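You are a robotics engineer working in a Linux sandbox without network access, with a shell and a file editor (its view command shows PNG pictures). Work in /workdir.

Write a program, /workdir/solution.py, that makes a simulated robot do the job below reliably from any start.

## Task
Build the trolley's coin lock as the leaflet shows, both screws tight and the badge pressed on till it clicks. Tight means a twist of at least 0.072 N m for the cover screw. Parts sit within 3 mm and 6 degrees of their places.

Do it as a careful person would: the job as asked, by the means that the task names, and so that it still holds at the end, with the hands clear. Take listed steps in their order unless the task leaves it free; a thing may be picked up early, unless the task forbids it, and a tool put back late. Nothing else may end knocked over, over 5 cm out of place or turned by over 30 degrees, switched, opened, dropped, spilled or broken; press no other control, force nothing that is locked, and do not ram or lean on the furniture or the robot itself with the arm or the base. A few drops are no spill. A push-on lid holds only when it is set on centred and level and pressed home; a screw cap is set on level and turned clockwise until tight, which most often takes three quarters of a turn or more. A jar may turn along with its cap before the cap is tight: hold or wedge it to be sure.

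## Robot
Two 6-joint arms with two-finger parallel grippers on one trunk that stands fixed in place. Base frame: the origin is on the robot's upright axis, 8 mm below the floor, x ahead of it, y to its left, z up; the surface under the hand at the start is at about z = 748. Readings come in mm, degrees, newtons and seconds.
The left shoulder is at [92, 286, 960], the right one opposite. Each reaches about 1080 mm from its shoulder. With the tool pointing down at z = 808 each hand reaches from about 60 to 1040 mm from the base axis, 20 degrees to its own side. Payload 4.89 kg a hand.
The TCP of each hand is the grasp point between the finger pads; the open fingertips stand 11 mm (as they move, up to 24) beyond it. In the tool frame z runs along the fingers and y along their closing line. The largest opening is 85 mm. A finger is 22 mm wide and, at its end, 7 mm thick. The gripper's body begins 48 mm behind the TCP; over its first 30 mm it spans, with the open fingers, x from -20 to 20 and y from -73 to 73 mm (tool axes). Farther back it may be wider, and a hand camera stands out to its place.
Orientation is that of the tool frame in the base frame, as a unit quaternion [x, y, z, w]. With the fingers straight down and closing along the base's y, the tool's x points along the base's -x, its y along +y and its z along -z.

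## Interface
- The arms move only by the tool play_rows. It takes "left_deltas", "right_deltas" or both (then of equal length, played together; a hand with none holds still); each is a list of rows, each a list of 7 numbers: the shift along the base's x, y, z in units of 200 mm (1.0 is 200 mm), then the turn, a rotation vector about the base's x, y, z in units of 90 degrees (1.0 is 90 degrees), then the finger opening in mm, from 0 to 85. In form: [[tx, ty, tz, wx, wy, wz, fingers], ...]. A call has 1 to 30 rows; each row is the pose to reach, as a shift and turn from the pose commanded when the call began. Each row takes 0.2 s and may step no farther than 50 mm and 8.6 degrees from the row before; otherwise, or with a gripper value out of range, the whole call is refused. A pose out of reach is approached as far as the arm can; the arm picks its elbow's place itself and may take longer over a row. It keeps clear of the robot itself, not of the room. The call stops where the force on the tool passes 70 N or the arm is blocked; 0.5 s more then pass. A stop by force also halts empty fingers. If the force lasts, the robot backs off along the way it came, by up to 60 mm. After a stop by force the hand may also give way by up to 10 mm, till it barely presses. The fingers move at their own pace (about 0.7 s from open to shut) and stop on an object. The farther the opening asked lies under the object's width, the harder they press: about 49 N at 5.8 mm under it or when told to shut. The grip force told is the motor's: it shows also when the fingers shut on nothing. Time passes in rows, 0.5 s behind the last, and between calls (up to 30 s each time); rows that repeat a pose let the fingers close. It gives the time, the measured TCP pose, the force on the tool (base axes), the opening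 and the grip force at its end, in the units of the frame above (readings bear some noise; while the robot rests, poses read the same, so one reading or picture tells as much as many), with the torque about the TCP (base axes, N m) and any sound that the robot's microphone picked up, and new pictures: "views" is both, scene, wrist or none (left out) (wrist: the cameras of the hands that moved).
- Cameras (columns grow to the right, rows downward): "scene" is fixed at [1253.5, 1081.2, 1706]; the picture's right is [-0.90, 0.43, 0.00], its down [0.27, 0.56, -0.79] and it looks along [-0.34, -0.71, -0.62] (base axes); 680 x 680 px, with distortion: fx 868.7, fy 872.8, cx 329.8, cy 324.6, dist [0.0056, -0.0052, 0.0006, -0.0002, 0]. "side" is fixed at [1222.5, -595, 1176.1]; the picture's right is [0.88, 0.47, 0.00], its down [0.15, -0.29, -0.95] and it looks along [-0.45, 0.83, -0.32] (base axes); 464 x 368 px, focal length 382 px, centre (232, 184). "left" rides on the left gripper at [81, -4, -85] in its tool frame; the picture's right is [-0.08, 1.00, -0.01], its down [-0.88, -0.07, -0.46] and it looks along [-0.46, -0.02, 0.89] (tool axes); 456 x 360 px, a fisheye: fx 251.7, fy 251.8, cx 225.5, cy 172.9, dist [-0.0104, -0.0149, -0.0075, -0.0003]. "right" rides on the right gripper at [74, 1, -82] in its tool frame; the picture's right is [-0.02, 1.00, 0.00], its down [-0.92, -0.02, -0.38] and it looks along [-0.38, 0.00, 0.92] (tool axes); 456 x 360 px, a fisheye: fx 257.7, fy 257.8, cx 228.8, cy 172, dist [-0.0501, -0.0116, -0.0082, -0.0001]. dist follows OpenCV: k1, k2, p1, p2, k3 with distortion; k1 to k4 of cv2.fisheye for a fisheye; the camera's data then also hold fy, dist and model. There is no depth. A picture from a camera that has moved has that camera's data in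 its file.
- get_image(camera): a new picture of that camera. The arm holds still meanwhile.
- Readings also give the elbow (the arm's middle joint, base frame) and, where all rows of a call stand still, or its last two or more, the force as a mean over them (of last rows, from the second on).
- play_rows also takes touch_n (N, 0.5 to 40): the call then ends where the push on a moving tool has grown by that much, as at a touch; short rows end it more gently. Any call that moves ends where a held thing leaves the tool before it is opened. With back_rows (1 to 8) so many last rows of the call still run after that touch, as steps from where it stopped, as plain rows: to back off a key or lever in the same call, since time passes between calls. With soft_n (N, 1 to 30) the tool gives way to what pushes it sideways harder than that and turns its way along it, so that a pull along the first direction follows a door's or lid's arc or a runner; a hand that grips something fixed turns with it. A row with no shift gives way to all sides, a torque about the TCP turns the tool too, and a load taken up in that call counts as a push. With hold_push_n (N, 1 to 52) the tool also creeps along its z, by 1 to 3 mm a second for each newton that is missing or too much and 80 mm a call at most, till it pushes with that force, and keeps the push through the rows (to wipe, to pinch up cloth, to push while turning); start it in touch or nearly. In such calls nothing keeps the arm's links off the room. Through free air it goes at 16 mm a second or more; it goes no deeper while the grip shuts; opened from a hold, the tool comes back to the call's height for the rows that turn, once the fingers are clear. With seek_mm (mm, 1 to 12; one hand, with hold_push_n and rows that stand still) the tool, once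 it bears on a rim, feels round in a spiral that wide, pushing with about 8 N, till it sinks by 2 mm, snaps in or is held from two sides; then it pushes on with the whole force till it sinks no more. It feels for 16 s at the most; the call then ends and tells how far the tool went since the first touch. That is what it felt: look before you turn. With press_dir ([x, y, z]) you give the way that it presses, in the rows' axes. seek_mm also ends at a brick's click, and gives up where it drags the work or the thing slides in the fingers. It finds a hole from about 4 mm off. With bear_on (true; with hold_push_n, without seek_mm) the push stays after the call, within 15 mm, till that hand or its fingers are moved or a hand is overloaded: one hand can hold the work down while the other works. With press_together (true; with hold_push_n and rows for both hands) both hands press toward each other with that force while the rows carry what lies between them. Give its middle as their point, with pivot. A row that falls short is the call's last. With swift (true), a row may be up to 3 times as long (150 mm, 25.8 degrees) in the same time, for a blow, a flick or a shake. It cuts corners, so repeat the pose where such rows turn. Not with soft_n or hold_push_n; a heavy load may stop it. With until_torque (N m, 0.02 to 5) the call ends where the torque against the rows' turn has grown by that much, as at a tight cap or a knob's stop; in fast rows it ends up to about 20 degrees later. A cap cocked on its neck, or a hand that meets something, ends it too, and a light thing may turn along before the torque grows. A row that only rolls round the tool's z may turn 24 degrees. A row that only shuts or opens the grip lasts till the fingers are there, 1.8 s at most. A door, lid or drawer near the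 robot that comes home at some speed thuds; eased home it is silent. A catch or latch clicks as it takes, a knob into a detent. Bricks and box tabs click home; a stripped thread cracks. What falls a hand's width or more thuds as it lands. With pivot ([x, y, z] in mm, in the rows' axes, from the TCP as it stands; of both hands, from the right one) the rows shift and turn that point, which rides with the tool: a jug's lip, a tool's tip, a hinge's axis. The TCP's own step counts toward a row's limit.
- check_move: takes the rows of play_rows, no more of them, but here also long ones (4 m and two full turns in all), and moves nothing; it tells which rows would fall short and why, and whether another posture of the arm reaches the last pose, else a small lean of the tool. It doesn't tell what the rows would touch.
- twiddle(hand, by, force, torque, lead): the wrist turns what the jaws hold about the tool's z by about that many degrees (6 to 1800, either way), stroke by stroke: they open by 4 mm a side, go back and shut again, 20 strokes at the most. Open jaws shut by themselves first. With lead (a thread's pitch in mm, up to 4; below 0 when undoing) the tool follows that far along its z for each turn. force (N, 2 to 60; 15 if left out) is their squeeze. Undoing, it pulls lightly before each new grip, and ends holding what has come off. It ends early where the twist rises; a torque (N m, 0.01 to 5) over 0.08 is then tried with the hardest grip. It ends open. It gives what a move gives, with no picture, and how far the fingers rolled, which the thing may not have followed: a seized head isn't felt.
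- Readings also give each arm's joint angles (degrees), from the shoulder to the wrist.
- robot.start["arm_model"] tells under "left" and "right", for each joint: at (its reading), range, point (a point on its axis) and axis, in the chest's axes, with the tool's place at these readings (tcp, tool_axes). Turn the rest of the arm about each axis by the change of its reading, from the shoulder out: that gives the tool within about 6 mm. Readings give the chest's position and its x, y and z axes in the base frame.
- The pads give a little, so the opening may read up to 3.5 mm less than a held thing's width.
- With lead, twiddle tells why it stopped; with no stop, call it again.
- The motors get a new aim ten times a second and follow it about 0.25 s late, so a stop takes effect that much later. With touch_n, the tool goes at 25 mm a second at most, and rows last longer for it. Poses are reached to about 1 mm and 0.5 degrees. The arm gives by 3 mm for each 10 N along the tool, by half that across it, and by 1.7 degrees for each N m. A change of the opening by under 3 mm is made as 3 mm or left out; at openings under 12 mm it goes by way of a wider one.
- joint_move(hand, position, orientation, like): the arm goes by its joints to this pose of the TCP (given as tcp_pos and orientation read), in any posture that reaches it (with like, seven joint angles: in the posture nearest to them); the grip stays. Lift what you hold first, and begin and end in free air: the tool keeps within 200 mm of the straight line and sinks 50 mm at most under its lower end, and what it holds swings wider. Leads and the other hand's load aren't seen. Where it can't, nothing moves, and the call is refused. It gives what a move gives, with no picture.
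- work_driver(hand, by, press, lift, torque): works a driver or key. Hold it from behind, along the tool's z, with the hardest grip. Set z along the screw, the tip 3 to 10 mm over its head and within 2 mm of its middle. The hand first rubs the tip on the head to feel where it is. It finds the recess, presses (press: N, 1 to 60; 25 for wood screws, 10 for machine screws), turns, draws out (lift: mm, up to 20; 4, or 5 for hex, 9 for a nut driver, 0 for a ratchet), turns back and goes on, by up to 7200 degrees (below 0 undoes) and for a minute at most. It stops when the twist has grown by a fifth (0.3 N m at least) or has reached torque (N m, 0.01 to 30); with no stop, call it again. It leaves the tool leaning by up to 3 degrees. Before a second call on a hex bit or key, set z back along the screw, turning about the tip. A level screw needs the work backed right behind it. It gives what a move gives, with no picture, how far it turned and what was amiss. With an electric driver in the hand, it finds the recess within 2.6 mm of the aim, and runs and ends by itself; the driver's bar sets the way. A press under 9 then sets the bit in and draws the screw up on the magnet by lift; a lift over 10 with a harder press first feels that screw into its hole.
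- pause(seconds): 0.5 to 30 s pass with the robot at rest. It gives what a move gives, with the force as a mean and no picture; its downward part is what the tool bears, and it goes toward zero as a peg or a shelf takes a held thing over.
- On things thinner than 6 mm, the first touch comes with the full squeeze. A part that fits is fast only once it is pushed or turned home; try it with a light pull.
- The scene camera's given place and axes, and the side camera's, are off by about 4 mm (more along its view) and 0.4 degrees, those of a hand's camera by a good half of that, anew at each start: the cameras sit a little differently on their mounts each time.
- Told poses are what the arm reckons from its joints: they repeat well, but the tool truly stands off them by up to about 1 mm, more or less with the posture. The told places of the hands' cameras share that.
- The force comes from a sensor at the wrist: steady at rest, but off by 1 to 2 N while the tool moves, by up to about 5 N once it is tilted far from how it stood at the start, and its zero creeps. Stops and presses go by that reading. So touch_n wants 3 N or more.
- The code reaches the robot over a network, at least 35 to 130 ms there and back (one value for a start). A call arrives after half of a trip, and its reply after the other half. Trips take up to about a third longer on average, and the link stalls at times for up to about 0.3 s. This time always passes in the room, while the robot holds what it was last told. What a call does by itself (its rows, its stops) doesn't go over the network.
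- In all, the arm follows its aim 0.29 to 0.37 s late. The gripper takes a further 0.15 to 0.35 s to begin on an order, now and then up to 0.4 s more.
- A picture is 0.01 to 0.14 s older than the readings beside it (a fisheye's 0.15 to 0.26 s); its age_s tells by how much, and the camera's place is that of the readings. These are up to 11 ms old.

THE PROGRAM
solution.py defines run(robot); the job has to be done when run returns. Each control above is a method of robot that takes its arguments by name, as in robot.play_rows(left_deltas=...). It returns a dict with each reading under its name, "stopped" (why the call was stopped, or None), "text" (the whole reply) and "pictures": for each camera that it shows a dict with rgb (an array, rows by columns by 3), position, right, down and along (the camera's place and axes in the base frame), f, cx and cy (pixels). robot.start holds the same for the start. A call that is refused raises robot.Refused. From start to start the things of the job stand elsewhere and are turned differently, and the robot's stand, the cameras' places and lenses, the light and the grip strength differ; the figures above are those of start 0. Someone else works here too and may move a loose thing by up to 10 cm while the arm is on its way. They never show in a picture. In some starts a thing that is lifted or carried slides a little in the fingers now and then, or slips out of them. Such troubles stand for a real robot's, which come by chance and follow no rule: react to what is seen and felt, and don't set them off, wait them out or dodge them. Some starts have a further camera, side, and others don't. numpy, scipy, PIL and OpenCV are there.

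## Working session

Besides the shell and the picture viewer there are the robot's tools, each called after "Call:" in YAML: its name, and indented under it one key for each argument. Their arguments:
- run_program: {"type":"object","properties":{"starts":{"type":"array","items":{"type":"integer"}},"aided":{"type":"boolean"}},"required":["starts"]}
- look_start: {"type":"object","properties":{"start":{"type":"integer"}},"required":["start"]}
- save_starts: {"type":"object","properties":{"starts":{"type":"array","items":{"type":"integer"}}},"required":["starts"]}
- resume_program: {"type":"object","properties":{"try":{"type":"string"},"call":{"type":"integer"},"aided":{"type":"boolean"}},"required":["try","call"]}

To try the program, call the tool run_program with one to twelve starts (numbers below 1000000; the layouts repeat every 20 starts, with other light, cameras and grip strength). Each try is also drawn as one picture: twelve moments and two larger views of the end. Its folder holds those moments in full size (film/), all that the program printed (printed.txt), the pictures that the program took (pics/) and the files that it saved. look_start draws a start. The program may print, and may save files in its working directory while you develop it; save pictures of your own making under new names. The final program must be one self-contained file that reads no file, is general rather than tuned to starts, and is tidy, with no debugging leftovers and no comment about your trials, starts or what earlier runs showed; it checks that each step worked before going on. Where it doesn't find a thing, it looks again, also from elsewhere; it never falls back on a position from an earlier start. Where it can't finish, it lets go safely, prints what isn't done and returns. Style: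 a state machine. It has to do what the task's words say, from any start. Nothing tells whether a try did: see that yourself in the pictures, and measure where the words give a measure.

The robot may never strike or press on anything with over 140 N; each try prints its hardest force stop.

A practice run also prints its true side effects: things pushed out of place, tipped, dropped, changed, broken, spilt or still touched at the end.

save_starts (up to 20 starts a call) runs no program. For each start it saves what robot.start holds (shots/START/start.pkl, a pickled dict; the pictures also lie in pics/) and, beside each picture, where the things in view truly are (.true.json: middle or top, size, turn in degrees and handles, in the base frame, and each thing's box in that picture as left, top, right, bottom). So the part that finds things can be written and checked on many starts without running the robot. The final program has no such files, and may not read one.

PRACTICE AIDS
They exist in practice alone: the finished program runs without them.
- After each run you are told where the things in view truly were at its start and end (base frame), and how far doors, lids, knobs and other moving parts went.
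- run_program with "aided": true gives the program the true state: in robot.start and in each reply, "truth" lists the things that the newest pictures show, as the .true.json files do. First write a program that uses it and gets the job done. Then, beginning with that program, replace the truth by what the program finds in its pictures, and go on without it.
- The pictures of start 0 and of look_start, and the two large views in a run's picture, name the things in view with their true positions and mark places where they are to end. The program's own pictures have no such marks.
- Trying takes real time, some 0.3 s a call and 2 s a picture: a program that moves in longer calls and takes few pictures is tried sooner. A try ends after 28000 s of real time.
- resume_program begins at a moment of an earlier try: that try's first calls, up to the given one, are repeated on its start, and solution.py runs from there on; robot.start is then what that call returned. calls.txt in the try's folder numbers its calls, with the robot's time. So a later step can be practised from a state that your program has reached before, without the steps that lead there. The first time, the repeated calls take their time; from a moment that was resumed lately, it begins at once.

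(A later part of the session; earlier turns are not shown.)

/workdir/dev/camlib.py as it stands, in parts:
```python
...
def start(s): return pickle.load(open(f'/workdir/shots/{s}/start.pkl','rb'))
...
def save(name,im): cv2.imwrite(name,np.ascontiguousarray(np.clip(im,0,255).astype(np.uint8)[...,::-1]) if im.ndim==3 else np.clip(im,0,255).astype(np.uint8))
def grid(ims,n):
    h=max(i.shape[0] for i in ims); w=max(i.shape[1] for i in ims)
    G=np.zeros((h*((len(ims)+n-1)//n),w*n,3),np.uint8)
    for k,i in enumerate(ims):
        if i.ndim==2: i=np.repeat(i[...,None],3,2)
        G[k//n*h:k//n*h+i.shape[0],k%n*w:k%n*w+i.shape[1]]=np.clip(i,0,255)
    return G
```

Call:
run_program:
  starts: [25]
  aided: true

```text
start 25: the program ran to its end; ended at 38 s after 53 calls; force stops 0; side effects: none; picture: runs/004_start25/film.png
truly, at the start (base frame, mm): coin drawer middle [871.0, -27.0, 752.0], turned 51.0 degrees; locking slide middle [662.0, -147.0, 752.0], turned -112.0 degrees; chain anchor middle [827.0, 471.0, 752.0], turned -156.0 degrees; pawl buffer middle [834.0, 369.0, 756.0], turned 99.0 degrees; pawl middle [796.0, -17.0, 750.0], turned 56.0 degrees; pawl buffer middle [827.0, 414.0, 756.0], turned 99.0 degrees; pawl middle [850.0, 59.0, 750.0], turned -71.0 degrees; guide plate middle [912.0, -224.0, 750.0], turned 79.0 degrees; lock cover middle [718.0, 354.0, 759.0], turned 102.0 degrees; cover screw middle [848.0, 281.0, 765.0], turned 99.0 degrees; cover screw middle [841.0, 325.0, 765.0], turned 99.0 degrees; coin badge middle [771.0, -88.0, 750.0], turned -174.0 degrees; electric cross screwdriver middle [668.0, 461.0, 904.0], turned 99.0 degrees; way bar (green end pushed in: it drives in; red: o middle [672.0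, 462.0, 853.0], slid to 5.0 (shut -5.0, open 5.0); cross screwdriver middle [652.0, 545.0, 846.0], turned 99.0 degrees; electric cross screwdriver shaft middle [667.0, 461.0, 800.0], turned to 0.0 degrees (shut 0.0, open 360.0)
truly, at the end (base frame, mm): coin drawer middle [871.0, -27.0, 752.0], turned 51.0 degrees; locking slide middle [662.0, -147.0, 752.0], turned -112.0 degrees; chain anchor middle [827.0, 471.0, 752.0], turned -156.0 degrees; pawl buffer middle [834.0, 369.0, 756.0], turned 99.0 degrees; pawl middle [796.0, -17.0, 750.0], turned 56.0 degrees; pawl buffer middle [827.0, 414.0, 756.0], turned 99.0 degrees; pawl middle [850.0, 59.0, 750.0], turned -71.0 degrees; guide plate middle [912.0, -224.0, 750.0], turned 79.0 degrees; lock cover middle [718.0, 354.0, 759.0], turned 102.0 degrees; cover screw middle [848.0, 281.0, 765.0], turned 99.0 degrees; cover screw middle [841.0, 325.0, 765.0], turned 99.0 degrees; coin badge middle [771.0, -88.0, 750.0], turned -174.0 degrees; leaflet middle [535.0, 112.0, 881.0], turned 105.0 degrees; way bar (green end pushed in: it drives in; red: o middle [672.0, 462.0, 853.0], slid to 5.0 (shut -5.0, open 5.0); electric cross screwdriver middle [668.0, 461.0, 904.0], turned 99.0 degrees; electric cross screwdriver shaft middle [667.0, 461.0, 800.0], turned to 0.0 degrees (shut 0.0, open 360.0)
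truly, parts that move: way bar (green end pushed in: it drives in; red: o slides from -5 (shut) to 5 (open) mm: 5 at the start, 5 to 5 on the way, 5 at the end; electric cross screwdriver shaft turns from 0 (shut) to 360 (open) degrees: 0 at the start, 0 to 0 on the way, 0 at the end
es)
right_tcp_pos: [575.0, -176.0, 1075.4]
right_orientation: [0.0, 1.0, 0.0, 0.0]
right_force: [0.0, -0.5, -0.3]
right_wrist_torque: [0.09, 0.0, 0.0]
right_grip_width: 85.2
right_finger_force: 0.1
right_joint angles: [11.8, 9.1, 0.0, 90.1, 99.1, 90.0, 11.8]
right_elbow: [124.1, -400.1, 1380.0]
left joints allow a turn about the tool's z of: [350.0, 0.0]
chest position: [0.1, 0.1, 960.0]
chest axes: [[1.0, 0.0, 0.0], [0.0, 1.0, 0.0], [0.0, 0.0, 1.0]]
hardest press of base, trunk or arm so far: 36 N
OFF left [ -9.9905925  152.56851464   0.        ] time_s: 36.7
left_tcp_pos: [712.8, 180.3, 865.0]
left_orientation: [0.992, -0.082, 0.0, 0.1]
left_force: [0.1, 0.0, 0.3]
left_wrist_torque: [0.0, 0.0, 0.03]
left_grip_width: 85.2
left_finger_force: 0.1
left_joint angles: [5.0, 34.3, 0.0, 88.0, 122.3, 78.5, 175.5]
left_elbow: [298.0, 391.9, 1311.0]
left hand out of reach, approached as far as the arm can: row 1 (row 1: joint 6 at its end (1 is at the shoulder); short by 29.0 mm and 7.0 degrees)
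right_tcp_pos: [575.1, -176.0, 1075.4]
right_orientation: [0.0, 1.0, 0.0, 0.0]
right_force: [0.0, -0.2, -0.3]
right_wrist_torque: [0.04, 0.0, 0.0]
right_grip_width: 85.2
right_finger_force: 0.1
right_joint angles: [11.8, 9.1, 0.0, 90.1, 99.1, 90.0, 11.8]
right_elbow: [124.1, -400.1, 1380.0]
left joints allow a turn about the tool's z of: [350.0, 0.0]
chest position: [0.2, 0.1, 960.0]
chest axes: [[1.0, 0.0, -0.0001], [0.0, 1.0, 0.0], [0.0001, 0.0, 1.0]]
hardest press of base, trunk or arm so far: 36 N
OFF left [ -34.6   39.7 -126.7] time_s: 37.8
left_tcp_pos: [713.4, 180.7, 868.3]
left_orientation: [0.992, -0.082, 0.001, 0.101]
left_force: [0.0, -0.6, 0.0]
left_wrist_torque: [0.06, -0.01, 0.02]
left_grip_width: 85.2
left_finger_force: 0.0
left_joint angles: [4.9, 34.1, 0.0, 87.8, 121.9, 78.4, 175.5]
left_elbow: [297.1, 393.0, 1312.1]
left hand out of reach, approached as far as the arm can: row 1 (row 1: joint 6 at its end (1 is at the shoulder); short by 32.0 mm and 7.0 degrees)
right_tcp_pos: [575.0, -175.9, 1075.4]
right_orientation: [0.0, 1.0, 0.0, 0.0]
right_force: [0.1, -0.5, -0.4]
right_wrist_torque: [0.08, 0.01, -0.01]
right_grip_width: 85.2
right_finger_force: 0.1
right_joint angles: [11.8, 9.1, 0.0, 90.1, 99.1, 90.0, 11.8]
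right_elbow: [124.1, -400.1, 1380.0]
left joints allow a turn about the tool's z of: [350.0, 0.0]
chest position: [0.1, 0.1, 960.0]
chest axes: [[1.0, 0.0, 0.0], [0.0, 1.0, 0.0], [0.0, 0.0, 1.0]]
hardest press of base, trunk or arm so far: 36 N
```

```bash
cd /workdir && ls runs/004_start25 runs/004_start25/film; head -60 runs/004_start25/printed.txt | cut -c1-400 | grep -v "^right_\|chest"; grep -n "hardest\|^OFF" runs/004_start25/printed.txt | cut -c1-120| head -20; head -5 runs/004_start25/calls.txt | cut -c1-200
```

```text
runs/004_start25:
calls.txt
film
film.png
log.pkl
pics
printed.txt
solution.py

runs/004_start25/film:
00_0s.png
01_6s.png
02_6s.png
03_12s.png
04_17s.png
05_23s.png
06_23s.png
07_23s.png
08_28s.png
09_34s.png
10_34s.png
11_38s.png
/workdir/runs/004_start25
time_s: 2.3
left_tcp_pos: [779.8, 299.4, 1080.2]
left_orientation: [0.0, 1.0, 0.0, -0.001]
left_force: [0.1, 0.0, -0.4]
left_wrist_torque: [0.0, 0.02, -0.02]
left_grip_width: 85.2
left_finger_force: 0.1
left_joint angles: [-1.1, 32.1, 0.0, 57.5, 89.6, 90.0, -1.1]
left_elbow: [286.1, 417.0, 1320.0]
left joints allow a turn about the tool's z of: [170.0, -170.0]
taken
['stopped', 'text', 'taken', 'truth', 'pictures']
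[ 0.05 -0.33  0.3 ] [11.2, 43.9, 0.0, 71.5, 115.2, 89.9, 19.9] [0.5, -0.1, 0.3]
[-0.23  0.41 -0.5 ] [10.8, 46.6, 0.0, 70.7, 117.1, 89.9, 19.6] [0.4, 0.3, -0.5]
[-0.78  0.14  0.  ] [9.4, 53.7, 0.0, 53.7, 88.4, 83.8, 17.3] [0.1, -0.7, 0.3]
[0.28 0.06 0.1 ] [9.0, 58.5, 0.0, 46.2, 75.9, 81.1, 15.6] [0.8, -1.1, 0.8]
OFF left [ 0.61558297 -0.22172325  3.4       ] time_s: 12.0
left_tcp_pos: [798.0, 148.6, 828.4]
left_orientation: [-0.075, 0.963, -0.022, -0.256]
left_force: [0.3, -0.8, 0.8]
left_wrist_torque: [0.12, -0.01, -0.07]
left_grip_width: 85.2
left_finger_force: 0.0
left_joint angles: [7.8, 71.6, 0.0, 19.6, 62.5, 81.7, 14.6]
left_elbow: [458.9, 359.0, 1094.1]
left joints allow a turn about the tool's z of: [190.0, -160.0]
the left upper arm leant on something, up to 34 N
hardest press of base, trunk or arm so far: 33 N
[0. 0. 0.] [7.8, 71.6, 0.0, 19.6, 62.5, 81.7, 14.6] [0.3, -0.8, 0.8]
OFF left [-0.5713107   0.14623319 -3.4       ] time_s: 15.4
left_tcp_pos: [744.3, 160.9, 831.6]
left_orientation: [0.76, -0.649, 0.0, 0.003]
left_force: [0.9, -0.2, -0.4]
left_wrist_torque: [0.01, 0.12, 0.0]
left_grip_width: 85.2
left_finger_force: 0.0
left_joint angles: [10.1, 41.9, 0.0, 79.1, 120.8, 89.7, 109.1]
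left_elbow: [338.2, 362.9, 1276.1]
29:OFF left [ 0.61558297 -0.22172325  3.4       ] time_s: 12.0
50:hardest press of base, trunk or arm so far: 33 N
52:OFF left [-0.5713107   0.14623319 -3.4       ] time_s: 15.4
73:hardest press of base, trunk or arm so far: 36 N
76:OFF left [-3.9286893  26.05376681 -9.2       ] time_s: 19.9
97:hardest press of base, trunk or arm so far: 36 N
99:OFF left [-3.9286893  26.05376681  5.8       ] time_s: 21.0
120:hardest press of base, trunk or arm so far: 36 N
122:OFF left [19.15376681 11.1286893   0.9       ] time_s: 22.0
143:hardest press of base, trunk or arm so far: 36 N
145:OFF left [18.65376681 11.5286893   5.8       ] time_s: 23.1
166:hardest press of base, trunk or arm so far: 36 N
168:OFF left [  -1.2    9.9 -107.2] time_s: 24.3
189:hardest press of base, trunk or arm so far: 36 N
190:OFF left [ 153.80535751 -113.0141253  -139.8       ] time_s: 25.3
211:hardest press of base, trunk or arm so far: 36 N
212:OFF left [ 122.41754823  -16.9511718  -132.        ] time_s: 26.3
233:hardest press of base, trunk or arm so far: 36 N
234:OFF left [  97.22383417   69.18215257 -129.7       ] time_s: 27.4
255:hardest press of base, trunk or arm so far: 36 N
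1 2.3 s play_rows
2 4.5 s play_rows
3 4.5 s get_image
4 6.1 s play_rows
5 6.2 s get_image
```

View /workdir/runs/004_start25/film.png

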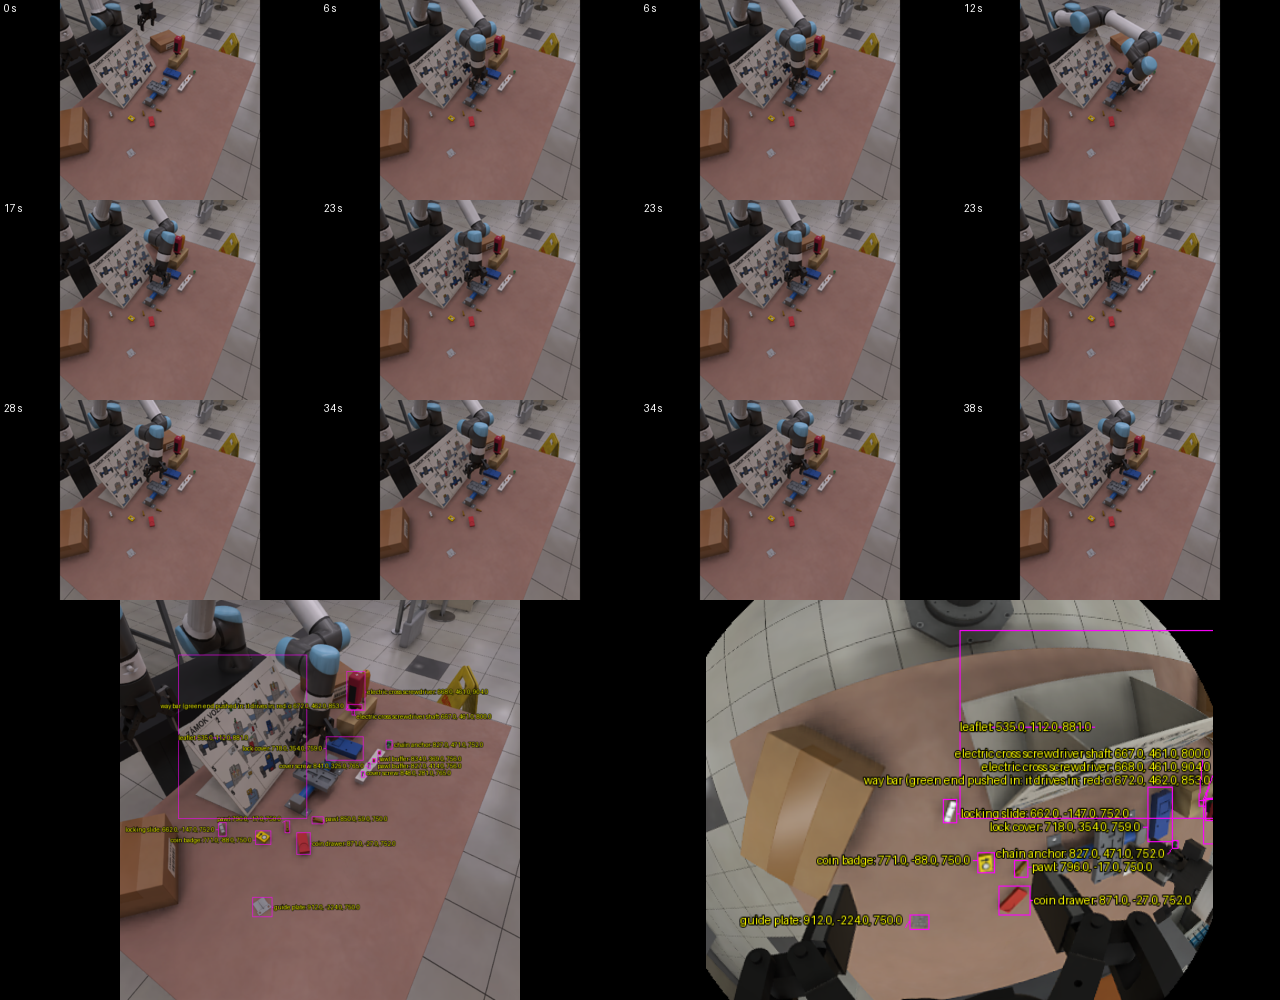

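```bash
cd /workdir && cat > tmp/a.py <<'E'
import sys; sys.path.insert(0,'dev')
from camlib import *
L=pickle.load(open('runs/004_start25/log.pkl','rb'))
ims=[cv2.resize(L[i]['pic']['rgb'],None,fx=1.6,fy=1.6,interpolation=cv2.INTER_CUBIC) for i in (2,4,6,8)]
save('tmp/v.png',grid(ims,2))
print(L[2]['read']['truth'])
print({k:v for k,v in L[2]['pic'].items() if k!='rgb'})
print(list(L[2]['read']))
E
python3 tmp/a.py | cut -c1-900
```

```text
[{'name': 'coin drawer', 'centre': [871.0, -27.0, 752.0], 'size': [28.0, 61.0, 15.0], 'yaw': 51.0, 'tilt': 0, 'foot_top_z': [745.0, 760.0]}, {'name': 'locking slide', 'centre': [662.0, -147.0, 752.0], 'size': [10.0, 36.0, 15.0], 'yaw': -112.0, 'tilt': 0, 'foot_top_z': [745.0, 760.0]}, {'name': 'chain anchor', 'centre': [827.0, 471.0, 752.0], 'size': [16.0, 36.0, 15.0], 'yaw': -156.0, 'tilt': 0, 'foot_top_z': [745.0, 760.0]}, {'name': 'pawl buffer', 'centre': [834.0, 369.0, 756.0], 'size': [8.0, 8.0, 16.0], 'yaw': 99.0, 'tilt': 0, 'foot_top_z': [748.0, 764.0]}, {'name': 'pawl', 'centre': [796.0, -17.0, 750.0], 'size': [12.0, 36.0, 10.0], 'yaw': 56.0, 'tilt': 0, 'foot_top_z': [745.0, 756.0]}, {'name': 'pawl buffer', 'centre': [827.0, 414.0, 756.0], 'size': [8.0, 8.0, 16.0], 'yaw': 99.0, 'tilt': 0, 'foot_top_z': [748.0, 764.0]}, {'name': 'pawl', 'centre': [850.0, 59.0, 750.0], 'size': [12.0
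{'position': array([699.2, 137.3, 911.4]), 'right': array([-0.1061,  0.994 , -0.0268]), 'down': array([0.8991, 0.1074, 0.4245]), 'along': array([ 0.4249,  0.0209, -0.9051]), 'f': 249.6, 'cx': 234.3, 'cy': 177.4, 'fy': 249.8, 'dist': array([-0.0307, -0.0095, -0.0053, -0.0011]), 'model': 'fisheye', 'age_s': 0.249}
['stopped', 'text', 'time_s', 'left_tcp_pos', 'left_orientation', 'left_force', 'left_wrist_torque', 'left_grip_width', 'left_finger_force', 'left_joint angles', 'left_elbow', 'right_tcp_pos', 'right_orientation', 'right_force', 'right_wrist_torque', 'right_grip_width', 'right_finger_force', 'right_joint angles', 'right_elbow', 'chest position', 'chest axes', 'truth', "left joints allow a turn about the tool's z of", 'taken']
```

View /workdir/tmp/v.png

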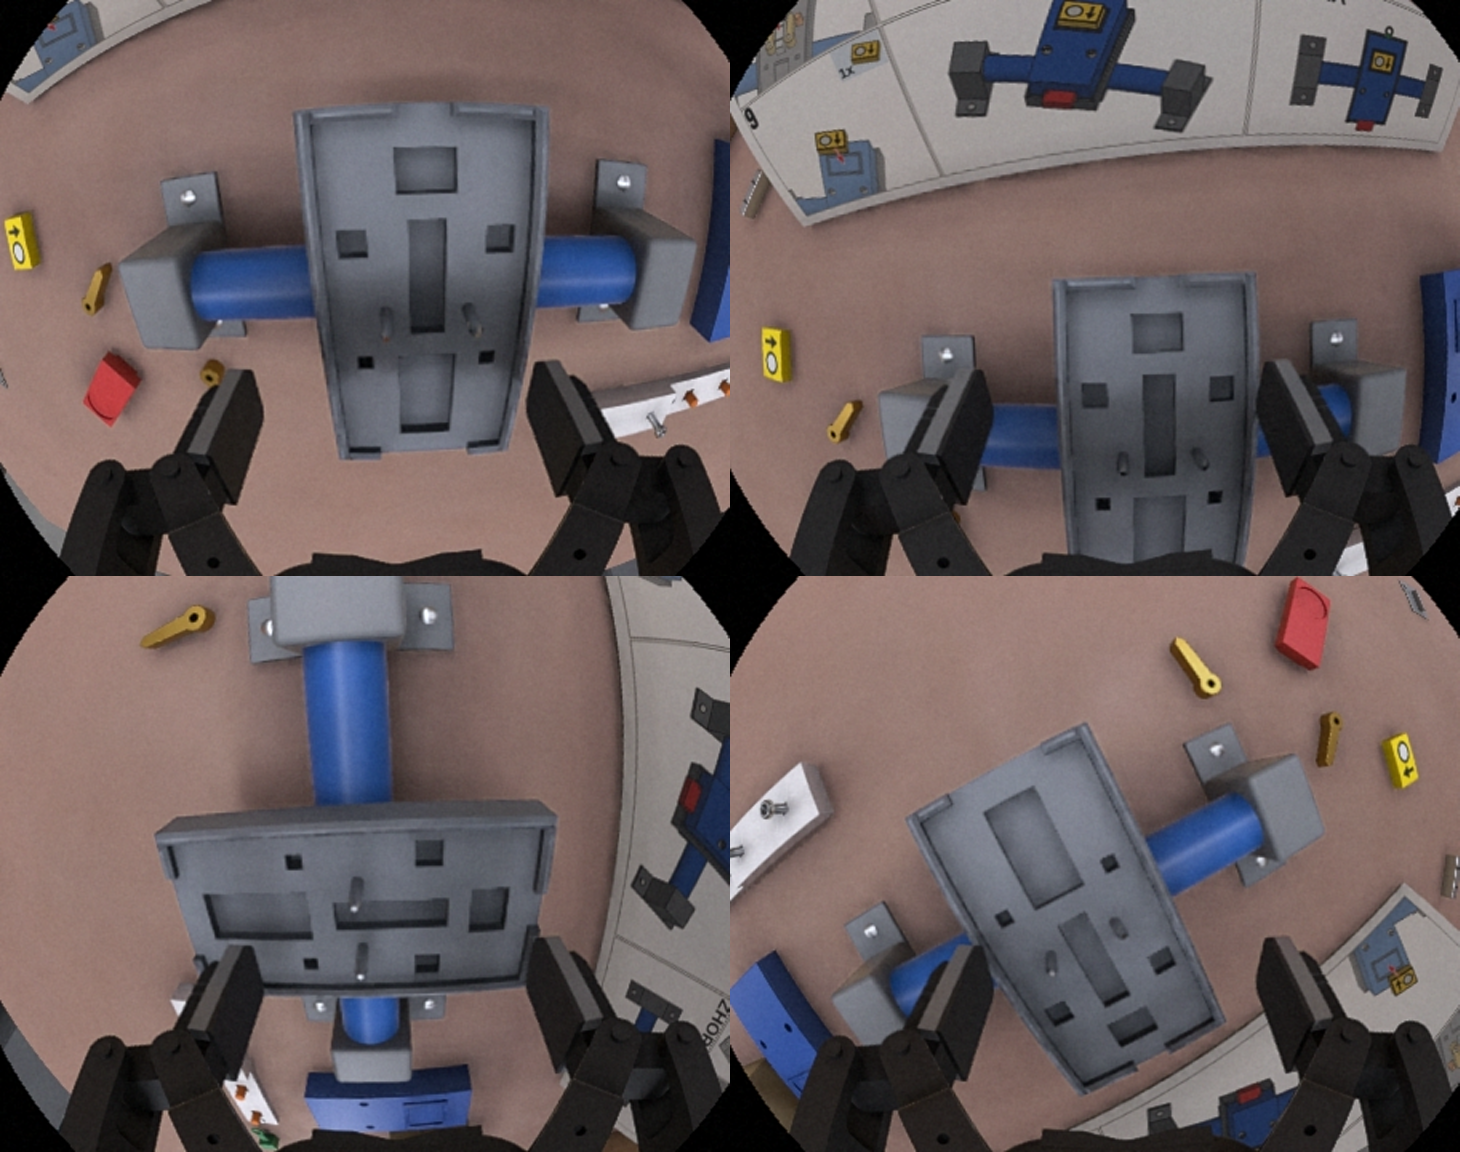

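```bash
cd /workdir && mkdir -p src && cat > src/a_geometry.py <<'E'
# ---------------------------------------------------------------------------
# Poses: 4 x 4 matrices, in mm and degrees
# ---------------------------------------------------------------------------


def shift(x=0.0, y=0.0, z=0.0):
    pose = np.eye(4)
    pose[:3, 3] = x, y, z
    return pose


def turn(x=0.0, y=0.0, z=0.0):
    """The pose that turns by the rotation vector (x, y, z)."""
    pose = np.eye(4)
    pose[:3, :3] = cv2.Rodrigues(np.radians([float(x), float(y), float(z)]))[0]
    return pose


def level(x, y, z, yaw):
    return shift(x, y, z) @ turn(z=yaw)


def inverse(pose):
    result = np.eye(4)
    result[:3, :3] = pose[:3, :3].T
    result[:3, 3] = -pose[:3, 3] @ pose[:3, :3]
    return result


def carry(pose, points):
    """Points given in the pose's frame, in the frame that the pose is given in."""
    return np.asarray(points, float) @ pose[:3, :3].T + pose[:3, 3]


def rotation_of(pose):
    return Rotation.from_matrix(pose[:3, :3]).as_rotvec(degrees=True)


def yaw_of(pose):
    return math.degrees(math.atan2(pose[1, 0] - pose[0, 1], pose[0, 0] + pose[1, 1]))


def tilt_of(pose):
    return math.degrees(math.acos(min(1.0, max(-1.0, pose[2, 2]))))


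def wrap(angle, period=360.0):
    return (angle + period / 2) % period - period / 2


def norm(vectors):
    return np.linalg.norm(vectors, axis=-1)


def unit(vectors):
    vectors = np.asarray(vectors, float)
    return vectors / np.maximum(norm(vectors), 1e-12)[..., None]


DOWN = turn(y=180)


def tool_pose(point, yaw, lean=(0.0, 0.0)):
    """A tool that points down, turned by yaw and then leant by a level rotation vector."""
    return shift(*point) @ turn(*lean) @ turn(z=yaw) @ DOWN


def yaw_and_lean(tool):
    """The yaw and lean that tool_pose takes to give this pose."""
    axis = tool[:3, 2]
    lean = unit([axis[1], -axis[0]]) * math.degrees(math.atan2(math.hypot(*axis[:2]), -axis[2]))
    return yaw_of(turn(*-lean) @ tool @ DOWN), lean
E
cat > src/c_kinematics.py <<'E'
# ---------------------------------------------------------------------------
# An arm's kinematics and the room that it takes up
# ---------------------------------------------------------------------------


class Linkage:
    """Closed-form kinematics of one arm with its elbow up, from the robot's own arm model."""

    JOINTS = [0, 1, 3, 4, 5, 6]

    def __init__(self, model, chest):
        points, axes = np.array(model["point"]), np.array(model["axis"])
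        across = axes[1]
        self.base = points[0] + chest
        self.offsets = (points[[1, 3, 6]] - points[0]) @ across
        flat = points - np.outer(points @ across, across)
        self.upper, self.fore = norm(flat[3] - flat[1]), norm(flat[4] - flat[3])
        out = (points[6] - points[5]) @ axes[5]
        self.wrist = abs(out)
        self.hand = norm(np.array(model["tcp"]) - points[5] - out * axes[5])
        self.signs = np.sign([axes[0, 2], axes[6] @ np.array(model["tool_axes"])[2]])
        self.limits = np.array(model["range"])[self.JOINTS]

    def solve(self, tools):
        """For N tool poses: the reach to spare (mm), the joint angles, and balls that cover the links."""
        tools = np.asarray(tools).reshape(-1, 4, 4)
        along = tools[:, :3, 2]
        hub = tools[:, :3, 3] - self.hand * along - self.base
        radius = np.maximum(norm(hub[:, :2]), abs(self.offsets[2]) + 1)
        heading = np.arctan2(hub[:, 1], hub[:, 0]) - np.arcsin(self.offsets[2] / radius)
        out = np.stack([np.cos(heading), np.sin(heading), 0 * heading], 1)
        across = np.stack([-np.sin(heading), np.cos(heading), 0 * heading], 1)
        link = unit(np.cross(along, across))
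        wrist = hub - self.wrist * link
        far, high = (wrist * out).sum(1), wrist[:, 2]
        span = np.hypot(far, high)
        bend = np.arccos(np.clip((span**2 - self.upper**2 - self.fore**2) / (2 * self.upper * self.fore), -1, 1))
        lift = np.arctan2(far, high) - np.arctan2(self.fore * np.sin(bend), self.upper + self.fore * np.cos(bend))
        pitch = np.arctan2(link[:, 2], (link * out).sum(1))
        swing = np.arccos(np.clip((along * across).sum(1) * np.sign(self.offsets[2]), -1, 1))
        roll = np.arctan2((link * tools[:, :3, 1]).sum(1), -(link * tools[:, :3, 0]).sum(1))
        joints = np.degrees(
            np.stack([heading * self.signs[0], lift, bend, lift + bend + pitch, swing, roll * self.signs[1]], 1))
        to_limit = np.minimum(joints - self.limits[:, 0], self.limits[:, 1] - joints).min(1)
        spare = np.minimum(self.upper + self.fore - span, 4 * to_limit)

        elbow = self.upper * (out * np.sin(lift)[:, None] + np.outer(np.cos(lift), [0, 0, 1]))
        first, second, third = (offset * across for offset in self.offsets)
        side = np.sign(self.offsets[2]) * across
        bars = [(first + 0.4 * elbow, first + elbow, 8, 60), (elbow + first + 10 * side, elbow + second, 4, 62),
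                (elbow + second, wrist - third + second, 14, 44), (wrist - third + second - 20 * side, wrist, 5, 44),
                (wrist - 20 * link, hub, 4, 44), (hub - 20 * along, hub + 110 * along, 5, 44)]
        centres = np.concatenate([np.linspace(a, b, n, axis=1) for a, b, n, _ in bars], 1) + self.base
        radii = np.concatenate([[r] * n for _, _, n, r in bars])
        return spare, joints, centres, radii
E
cat > dev/lib.py <<'E'
import math, time, re, glob, numpy as np, cv2
from scipy.spatial.transform import Rotation
from scipy import ndimage
for _f in sorted(glob.glob('/workdir/src/[a-y]_*.py')):
    exec(compile(open(_f).read(),_f,'exec'))
E
cat > tmp/a.py <<'E'
import sys; sys.path.insert(0,'dev')
from camlib import *
from lib import *
np.set_printoptions(suppress=True,precision=1,linewidth=200)
L=pickle.load(open('runs/004_start25/log.pkl','rb'))
st=start(25)
for h,idx in (('left',(1,4,6,7,8,10)),('right',(1,))):
  k=Linkage(st['arm_model'][h],np.array(st['chest position'])); print(vars(k))
  for i in idx:
    r=L[i]['read']; T=shift(*r[h+'_tcp_pos']); T[:3,:3]=Rot.from_quat(r[h+'_orientation']).as_matrix()
    sp,j,c,rad=k.solve(T); print(sp,j[0],r[h+'_joint angles'])
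for l in L[:12]: print(l['read']['right_tcp_pos'],l['read']['left_tcp_pos'])
E
python3 tmp/a.py; grep -v "^left_\|^right_\|chest\|OFF\|hardest\|joints allow\|out of reach" runs/004_start25/printed.txt | head
```

```text
{'base': array([ 60.1, 420.1, 960. ]), 'offsets': array([-138.,   -7., -134.]), 'upper': np.float64(424.9678811986651), 'fore': np.float64(391.9424176210629), 'wrist': np.float64(100.01562000000001), 'hand': np.float64(242.05004678123788), 'signs': array([-1., -1.]), 'limits': array([[-170.,  170.],
       [ -95.,  112.],
       [   2.,  164.],
       [ -66.,  273.],
       [-170.,  170.],
       [-175.,  175.]])}
[153.8] [ 11.1  43.9  71.5 115.2  89.9  19.9] [11.2, 43.9, 0.0, 71.5, 115.2, 89.9, 19.9]
[65.7] [ 9.  58.4 46.3 76.  81.1 15.6] [9.0, 58.5, 0.0, 46.2, 75.9, 81.1, 15.6]
[186.8] [ 10.1  41.9  79.1 120.9  89.7 109.1] [10.1, 41.9, 0.0, 79.1, 120.8, 89.7, 109.1]
[236.4] [  2.1  39.5  89.5 134.1  65.6 102.1] [2.1, 39.5, 0.0, 89.5, 134.1, 65.6, 102.1]
[-1.1] [  6.8  37.9  93.9 147.9  76.8 175.3] [6.8, 37.9, 0.0, 93.8, 147.8, 76.8, 175.3]
[-2.2] [  6.7  37.9  93.5 146.8  76.9 175.5] [6.7, 37.9, 0.0, 93.5, 146.8, 76.9, 175.6]
{'base': array([  60.1, -419.9,  960. ]), 'offsets': array([138.,   7., 134.]), 'upper': np.float64(425.00394841486644), 'fore': np.float64(391.9897192512251), 'wrist': np.float64(99.91964000000002), 'hand': np.float64(242.08002094477163), 'signs': array([1., 1.]), 'limits': array([[-170.,  170.],
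       [ -95.,  112.],
       [   2.,  164.],
       [ -66.,  273.],
       [-170.,  170.],
       [-175.,  175.]])}
[239.2] [11.7  9.  90.1 99.1 90.  11.7] [11.7, 9.1, 0.0, 90.1, 99.1, 90.0, 11.8]
[575.0, -176.1, 1075.4] [767.6, 140.9, 945.0]
[575.0, -176.0, 1075.5] [767.8, 143.8, 855.3]
[574.9, -175.9, 1075.5] [777.4, 146.1, 829.5]
[575.0, -175.9, 1075.5] [757.1, 142.7, 835.0]
[575.0, -176.0, 1075.4] [738.4, 139.5, 825.1]
[574.7, -176.1, 1075.6] [798.0, 148.6, 828.4]
[575.0, -176.0, 1075.4] [744.3, 160.9, 831.6]
[575.1, -175.8, 1075.5] [745.1, 160.9, 830.4]
[575.0, -176.0, 1075.4] [747.2, 147.3, 835.8]
[575.0, -176.0, 1075.4] [747.2, 147.3, 835.8]
[575.0, -175.9, 1075.4] [747.4, 149.0, 835.9]
[575.0, -176.0, 1075.4] [746.9, 149.4, 835.8]
/workdir/runs/004_start25
time_s: 2.3
taken
['stopped', 'text', 'taken', 'truth', 'pictures']
[ 0.05 -0.33  0.3 ] [11.2, 43.9, 0.0, 71.5, 115.2, 89.9, 19.9] [0.5, -0.1, 0.3]
[-0.23  0.41 -0.5 ] [10.8, 46.6, 0.0, 70.7, 117.1, 89.9, 19.6] [0.4, 0.3, -0.5]
[-0.78  0.14  0.  ] [9.4, 53.7, 0.0, 53.7, 88.4, 83.8, 17.3] [0.1, -0.7, 0.3]
[0.28 0.06 0.1 ] [9.0, 58.5, 0.0, 46.2, 75.9, 81.1, 15.6] [0.8, -1.1, 0.8]
the left upper arm leant on something, up to 34 N
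[0. 0. 0.] [7.8, 71.6, 0.0, 19.6, 62.5, 81.7, 14.6] [0.3, -0.8, 0.8]
```

```bash
cd /workdir && sed -n 1,24p runs/004_start25/printed.txt | cut -c1-300 | tail -15; cat > dev/mv.py <<'E'
import pickle
from lib import *
def ori(p,yaw=0,lean=0,roll=0):
    "lean>0: fingertips point away from the camera side"
    return shift(*p)@turn(z=yaw)@turn(y=-lean)@turn(x=roll)@DOWN
class Bot:
    def __init__(s,robot,model=None):
        s.r=robot; s.last=dict(robot.start); s.log=[]; s.T={}; s.g={}; s.k={}
        st=model or robot.start
        for h in('left','right'):
            s.sync(h); s.g[h]=min(85,s.last[h+'_grip_width']); s.k[h]=Linkage(st['arm_model'][h],np.array(st['chest position']))
            if s.last[h+'_finger_force']>5: s.g[h]=0
    def told(s,h):
        T=shift(*s.last[h+'_tcp_pos']); T[:3,:3]=Rotation.from_quat(s.last[h+'_orientation']).as_matrix(); return T
    def sync(s,h): s.T[h]=s.told(h)
    def note(s,r):
        s.last={**s.last,**r}
        for l in r['text'].split('\n'):
            if not re.match(r'(time_s|left_|right_|chest|taken|(left|right) joints allow)',l): print('   >',l)
        return r
    def path(s,h,G,step=40,astep=8):
        A=s.T[h]; ya,la=yaw_and_lean(A); yb,lb=yaw_and_lean(G)
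        for dy in (wrap(yb-ya),wrap(yb-ya)+360,wrap(yb-ya)-360):
            n=max(1,int(np.ceil(max(norm(G[:3,3]-A[:3,3])/step,(abs(dy)+norm(lb-la))/astep))))
            P=[tool_pose(A[:3,3]+(G[:3,3]-A[:3,3])*f,ya+dy*f,la+(lb-la)*f) for f in np.arange(1,n+1)/n]
            sp,j,c,r=s.k[h].solve([A]+P)
            if np.abs(np.diff(j[:,5])).max()<60: break
        if sp[1:].min()<3: print('UNREACHABLE',h,G[:3,3],sp.min()); return None
        return P
    def move(s,h,G=None,g=None,step=40,astep=8,hold=0,**kw):
        G=s.T[h] if G is None else G
        if g is not None: s.g[h]=g
        P=s.path(h,G,step,astep)
        if P is None: return None
        P+= [G]*hold
        while P:
            c,P=P[:30],P[30:]; A=s.T[h]
            rows=[[*((T[:3,3]-A[:3,3])/200),*(rotation_of(T@inverse(A))/90),s.g[h]] for T in c]
            r=s.note(s.r.play_rows(**{h+'_deltas':[[float(x) for x in q] for q in rows]},**kw)); s.T[h]=c[-1]
            if r['stopped']:
                print('stopped',r['stopped']); s.sync(h); return r
        e=np.array(r[h+'_tcp_pos'])-G[:3,3]
        if norm(e)>3: print('OFF',h,e)
        return r
    def shot(s,cam,tag=''):
        r=s.note(s.r.get_image(camera=cam))
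        s.log.append(dict(tag=tag,cam=cam,pic=r['pictures'][cam],read={k:v for k,v in s.last.items() if k not in('pictures','arm_model')},cmd=dict(s.T),told={h:s.told(h) for h in s.T}))
        return r
    def st(s,h,tag=''):
        l=s.last; print(tag,l['time_s'],'tcp',l[h+'_tcp_pos'],'cmd',np.round(s.T[h][:3,3],1),'F',l[h+'_force'],'M',l[h+'_wrist_torque'],'w',l[h+'_grip_width'],l[h+'_finger_force'])
    def dump(s,name='log.pkl'): pickle.dump(s.log,open(name,'wb'))
E
cat > solution.py <<'E'
import sys, os
sys.path.insert(0,'/workdir/dev')
from mv import *
def run(robot):
    b=Bot(robot); h='right'
    Z=745
    b.move(h,ori([800,-250,1080]))
    def orbit(h,tag,P,views):
        for yaw,lean,dx,dz in views:
            if b.move(h,ori(np.array(P)+carry(turn(z=yaw),[dx,0,dz]),yaw,lean),hold=2): b.shot(h,tag)
    b.move(h,ori([850,-150,900]),hold=2); b.shot(h,'far')
    orbit(h,'plate',[912,-224,Z],[(-11,0,20,30),(-11,20,40,35),(-11,40,50,40),(79,0,40,30),(79,30,45,40),(169,0,40,30),(169,0,80,30),(-101,0,40,30),(-101,0,80,30)])
    b.move(h,ori([850,-150,860]))
    orbit(h,'badge',[771,-88,Z],[(6,0,40,30),(6,0,75,30),(6,30,50,40),(96,0,40,30),(96,30,45,40),(180,0,40,30),(-84,0,50,30)])
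    b.move(h,ori([800,-100,830]))
    orbit(h,'slide',[662,-147,Z],[(68,0,40,30),(68,0,78,30),(68,30,45,40),(158,0,20,30)])
    b.move(h,ori([780,-200,800],158))
    b.move(h,ori([780,-200,800],0),g=0,hold=6); b.st(h); b.shot(h,'shut')
    b.move(h,ori([780,-200,775],0),hold=2); b.st(h)
    b.move(h,ori([780,-200,755],0),step=1,touch_n=4); b.st(h,'touch'); b.shot(h,'touch')
    b.move(h,hold=3); b.st(h,'still')
    b.move(h,shift(z=10)@b.T[h],hold=3); b.st(h,'up10')
    b.move(h,ori([780,-300,900],0),g=85)
    b.move(h,ori([700,-450,1080],0))
    h='left'
    H=np.array([748,141,795.])
    b.move(h,ori([780,300,1080])); b.move(h,ori(H+[20,0,150],9))
    orbit(h,'housing',H,[(9,0,30,35),(9,0,70,35),(9,20,40,45),(99,0,50,40),(99,0,80,40),(99,30,40,45),(160,0,30,35),(160,0,60,40),(160,25,30,40),(-81,0,50,40),(-81,30,40,45)])
    b.move(h,ori([850,100,880],-81))
    orbit(h,'pawl',[850,59,Z],[(-71,0,40,30),(-71,0,78,30),(-71,30,45,40),(-161,0,40,70),(19,0,40,30),(19,0,75,30)])
    orbit(h,'drawer',[871,-27,Z],[(-39,15,30,35),(-39,35,40,40),(-129,10,40,35),(51,0,40,30),(141,0,40,35),(141,-10,60,40)])
    b.move(h,ori([850,100,900],141))
    L=np.array([535,112,0])
    b.move(h,ori(H+[0,0,150],-165))
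    for z,x in[(985,-10),(920,40),(865,85)]:
        for y in ([150,50,-50,-150] if z!=920 else [-150,-50,50,150]):
            if b.move(h,ori(L+carry(turn(z=15),[x,y,z]),-165,5),hold=1): b.shot(h,'leaf')
    b.move(h,ori(H+[0,0,150],-165))
    b.move(h,ori([850,300,900],9))
    orbit(h,'strip',[845,303,Z],[(9,0,40,50),(9,30,40,55),(-81,0,60,50)])
    orbit(h,'strip2',[830,392,Z],[(-81,0,40,60),(9,0,70,50),(9,0,40,40),(9,15,40,45),(99,0,40,45)])
    orbit(h,'anchor',[827,471,Z],[(114,0,40,35),(114,0,78,30),(114,30,45,40),(24,0,40,35),(24,0,78,30),(24,20,50,40),(-66,0,40,45)])
    b.move(h,ori([850,350,880],100))
    orbit(h,'cover',[718,354,Z],[(102,0,20,60),(170,0,30,60),(170,25,10,60),(102,0,0,70),(12,0,40,60),(12,0,80,55)])
    b.move(h,ori([850,350,900],12)); b.move(h,ori([800,400,1030],12))
    orbit(h,'driver',[668,461,970],[(9,0,40,50),(9,0,80,35),(99,0,40,40),(179,0,40,40),(179,0,0,40)])
    b.move(h,ori([790,480,1010],179))
    b.move(h,ori([760,475,850],179,20),hold=2); b.shot(h,'driverside')
    b.move(h,ori([790,480,1050],179))
    b.dump()
E
```

```text
left_elbow: [286.1, 417.0, 1320.0]
right_tcp_pos: [575.0, -176.1, 1075.5]
right_orientation: [0.0, 1.0, 0.0, 0.0]
right_force: [-0.2, 0.1, -0.3]
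right_wrist_torque: [-0.02, -0.04, -0.01]
right_grip_width: 85.2
right_finger_force: 0.0
right_joint angles: [11.8, 9.1, 0.0, 90.1, 99.2, 90.0, 11.8]
right_elbow: [124.0, -399.9, 1380.0]
left joints allow a turn about the tool's z of: [170.0, -170.0]
chest position: [0.1, -0.0, 960.0]
chest axes: [[1.0, -0.0001, 0.0], [0.0001, 1.0, 0.0001], [0.0, -0.0001, 1.0]]
['stopped', 'text', 'time_s', 'left_tcp_pos', 'left_orientation', 'left_force', 'left_wrist_torque', 'left_grip_width', 'left_finger_force', 'left_joint angles', 'left_elbow', 'right_tcp_pos', 'right_orientation', 'right_force', 'right_wrist_torque', 'right_grip_width', 'right_finger_force', 'right_
taken
['stopped', 'text', 'taken', 'truth', 'pictures']
```

Call:
run_program:
  starts: [25]
  aided: true

```text
start 25: the program ran to its end; ended at 279 s after 187 calls; force stops 0; side effects: none; picture: runs/005_start25/film.png
truly, at the start (base frame, mm): coin drawer middle [871.0, -27.0, 752.0], turned 51.0 degrees; locking slide middle [662.0, -147.0, 752.0], turned -112.0 degrees; chain anchor middle [827.0, 471.0, 752.0], turned -156.0 degrees; pawl buffer middle [834.0, 369.0, 756.0], turned 99.0 degrees; pawl middle [796.0, -17.0, 750.0], turned 56.0 degrees; pawl buffer middle [827.0, 414.0, 756.0], turned 99.0 degrees; pawl middle [850.0, 59.0, 750.0], turned -71.0 degrees; guide plate middle [912.0, -224.0, 750.0], turned 79.0 degrees; lock cover middle [718.0, 354.0, 759.0], turned 102.0 degrees; cover screw middle [848.0, 281.0, 765.0], turned 99.0 degrees; cover screw middle [841.0, 325.0, 765.0], turned 99.0 degrees; coin badge middle [771.0, -88.0, 750.0], turned -174.0 degrees; electric cross screwdriver middle [668.0, 461.0, 904.0], turned 99.0 degrees; way bar (green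 end pushed in: it drives in; red: o middle [672.0, 462.0, 853.0], slid to 5.0 (shut -5.0, open 5.0); cross screwdriver middle [652.0, 545.0, 846.0], turned 99.0 degrees; electric cross screwdriver shaft middle [667.0, 461.0, 800.0], turned to 0.0 degrees (shut 0.0, open 360.0)
truly, at the end (base frame, mm): coin drawer middle [863.0, -32.0, 752.0], turned 76.0 degrees; locking slide middle [662.0, -147.0, 752.0], turned -112.0 degrees; chain anchor middle [827.0, 471.0, 752.0], turned -156.0 degrees; pawl buffer middle [834.0, 369.0, 756.0], turned 99.0 degrees; pawl middle [796.0, -17.0, 750.0], turned 56.0 degrees; pawl buffer middle [827.0, 414.0, 756.0], turned 99.0 degrees; pawl middle [850.0, 59.0, 750.0], turned -71.0 degrees; guide plate middle [990.0, -271.0, 750.0], turned 84.0 degrees; lock cover middle [718.0, 354.0, 759.0], turned 102.0 degrees; cover screw middle [848.0, 281.0, 765.0], turned 99.0 degrees; cover screw middle [841.0, 325.0, 765.0], turned 99.0 degrees; coin badge middle [771.0, -88.0, 750.0], turned -174.0 degrees; electric cross screwdriver middle [664.0, 458.0, 904.0], turned 165.0 degrees; way bar (green end pushed in: it drives in; red: o middle [667.0, 464.0, 854.0], slid to 5.0 (shut -5.0, open 5.0); cross screwdriver middle [652.0, 545.0, 846.0], turned 99.0 degrees; electric cross screwdriver shaft middle [667.0, 461.0, 800.0], turned to -355.1 degrees (shut 0.0, open 360.0)
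truly, parts that move: way bar (green end pushed in: it drives in; red: o slides from -5 (shut) to 5 (open) mm: 5 at the start, 5 to 5 on the way, 5 at the end; electric cross screwdriver shaft turns from 0 (shut) to 360 (open) degrees: 0 at the start, -355.1 to 0 on the way, -355.1 at the end
  > stopped in row 4 (left hand): the arm was blocked (forearm on something outside); the commanded pose is now the measured one
stopped stopped in row 4 (left hand): the arm was blocked (forearm on something outside); the commanded pose is now the measured one
   > hardest press of base, trunk or arm so far: 75 N
   > stops so far: 3
   > hardest press of base, trunk or arm so far: 75 N
   > stops so far: 3
   > hardest press of base, trunk or arm so far: 75 N
   > stops so far: 3
   > hardest press of base, trunk or arm so far: 75 N
   > stops so far: 3
   > hardest press of base, trunk or arm so far: 75 N
   > stops so far: 3
   > hardest press of base, trunk or arm so far: 75 N
   > stops so far: 3
   > the left forearm leant on something, up to 32 N
   > hardest press of base, trunk or arm so far: 75 N
   > stops so far: 4
   > stopped in row 4 (left hand): the arm was blocked (forearm on something outside); the commanded pose is now the measured one
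stopped stopped in row 4 (left hand): the arm was blocked (forearm on something outside); the commanded pose is now the measured one
   > hardest press of base, trunk or arm so far: 75 N
   > stops so far: 4
   > hardest press of base, trunk or arm so far: 75 N
   > stops so far: 4
   > hardest press of base, trunk or arm so far: 75 N
   > stops so far: 4
   > hardest press of base, trunk or arm so far: 75 N
   > stops so far: 4
OFF left [14.64423259  0.19055467  0.7       ]
   > hardest press of base, trunk or arm so far: 75 N
   > stops so far: 4
   > hardest press of base, trunk or arm so far: 75 N
   > stops so far: 4
   > hardest press of base, trunk or arm so far: 75 N
   > stops so far: 4
   > hardest press of base, trunk or arm so far: 75 N
   > stops so far: 4
   > hardest press of base, trunk or arm so far: 75 N
   > stops so far: 4
   > hardest press of base, trunk or arm so far: 75 N
   > stops so far: 4
   > hardest press of base, trunk or arm so far: 75 N
   > stops so far: 4
   > hardest press of base, trunk or arm so far: 75 N
   > stops so far: 4
   > hardest press of base, trunk or arm so far: 75 N
   > stops so far: 4
   > hardest press of base, trunk or arm so far: 75 N
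   > stops so far: 4
   > hardest press of base, trunk or arm so far: 75 N
   > stops so far: 4
   > hardest press of base, trunk or arm so far: 75 N
   > stops so far: 4
   > hardest press of base, trunk or arm so far: 75 N
   > stops so far: 4
   > hardest press of base, trunk or arm so far: 75 N
   > stops so far: 4
```

```bash
cd /workdir && sed -i 's/chest|taken|/chest|taken|hardest press|stops so far|/' dev/mv.py && grep -v "hardest\|so far\|   > stopped" runs/005_start25/printed.txt | cut -c1-220; cat > tmp/a.py <<'E'
import sys; sys.path.insert(0,'dev')
from camlib import *
L=pickle.load(open('runs/005_start25/log.pkl','rb'))
last=None
for i,l in enumerate(L):
    if l['tag']!=last: print(i,l['tag'],l['read']['time_s'],end=' | '); last=l['tag']
print()
prev={}
for i,l in enumerate(L):
    for t in l['read']['truth']:
        if t['name'] in('guide plate','coin drawer','electric cross screwdriver'):
            v=(t['centre'],t['yaw'])
            if prev.get(t['name'])!=v: print(i,l['read']['time_s'],t['name'],v); prev[t['name']]=v
ims=[cv2.resize(l['pic']['rgb'][::-1,::-1][120:,60:400],None,fx=1.4,fy=1.4,interpolation=cv2.INTER_CUBIC) for l in L if l['tag']=='leaf']
save('tmp/v.png',grid(ims,4))
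E
python3 tmp/a.py
```

```text
   > the right forearm leant on something, up to 62 N
stopped stopped in row 5 (right hand): the arm was blocked; the commanded pose is now the measured one
   > the right forearm leant on something, up to 8 N
 81.8 tcp [779.4, -200.5, 798.7] cmd [ 780. -200.  800.] F [0.1, -0.1, 0.3] M [0.01, 0.01, 0.01] w 0.0 32.6
 83.3 tcp [779.7, -200.2, 774.1] cmd [ 780. -200.  775.] F [-0.3, 0.1, 0.3] M [0.0, -0.06, 0.01] w 0.0 32.7
stopped stopped in row 10 (right hand): the force on the tool changed by as much as was asked; the commanded pose now lies on the row's line, as far along as the tool got
touch 85.8 tcp [779.7, -200.4, 768.5] cmd [ 779.7 -200.4  768.5] F [0.1, 0.5, 0.2] M [-0.06, -0.04, 0.0] w 0.0 32.5
still 87.4 tcp [779.7, -200.4, 768.5] cmd [ 779.7 -200.4  768.5] F [0.2, 0.4, -0.7] M [-0.04, 0.01, 0.01] w 0.0 31.6
up10 89.0 tcp [780.0, -200.5, 778.9] cmd [ 779.7 -200.4  778.5] F [-0.4, -0.1, -0.7] M [0.01, -0.05, 0.01] w 0.0 32.2
UNREACHABLE left [875.39431605 -14.7504489  775.        ] 0.6815475265051418
   > the left upper arm leant on something, up to 13 N
UNREACHABLE left [920.91389317  83.41761158 775.        ] 0.37834561364331876
   > the left upper arm leant on something, up to 13 N
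UNREACHABLE left [845.82718436 -58.08583846 780.        ] -8.0
UNREACHABLE left [896.17281564   4.08583846 775.        ] -9.2407733269539
   > the left forearm leant on something, up to 57 N
stopped stopped in row 4 (left hand): the arm was blocked (forearm on something outside); the commanded pose is now the measured one
   > the left forearm leant on something, up to 76 N
   > heard: click
stopped stopped in row 4 (left hand): the arm was blocked (forearm on something outside); the commanded pose is now the measured one
   > the left forearm leant on something, up to 32 N
stopped stopped in row 4 (left hand): the arm was blocked (forearm on something outside); the commanded pose is now the measured one
OFF left [14.64423259  0.19055467  0.7       ]
0 far 4.3 | 1 plate 6.5 | 10 badge 37.9 | 17 slide 66.5 | 21 shut 81.8 | 22 touch 85.8 | 23 housing 99.7 | 34 pawl 134.8 | 38 drawer 150.2 | 42 leaf 173.8 | 54 strip 200.7 | 57 strip2 208.1 | 62 anchor 221.3 | 69 cover 243.7 | 75 driver 262.8 | 80 driverside 276.8 | 
0 4.3 coin drawer ([871.0, -27.0, 752.0], 51.0)
0 4.3 guide plate ([912.0, -224.0, 750.0], 79.0)
0 4.3 electric cross screwdriver ([668.0, 461.0, 904.0], 99.0)
1 6.5 guide plate ([990.0, -271.0, 750.0], 84.0)
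40 158.7 coin drawer ([863.0, -32.0, 752.0], 76.0)
55 202.2 electric cross screwdriver ([663.0, 463.0, 904.0], 86.0)
56 206.2 electric cross screwdriver ([664.0, 463.0, 904.0], 96.0)
60 215.7 electric cross screwdriver ([665.0, 458.0, 904.0], 152.0)
67 232.9 electric cross screwdriver ([664.0, 458.0, 904.0], 165.0)
```

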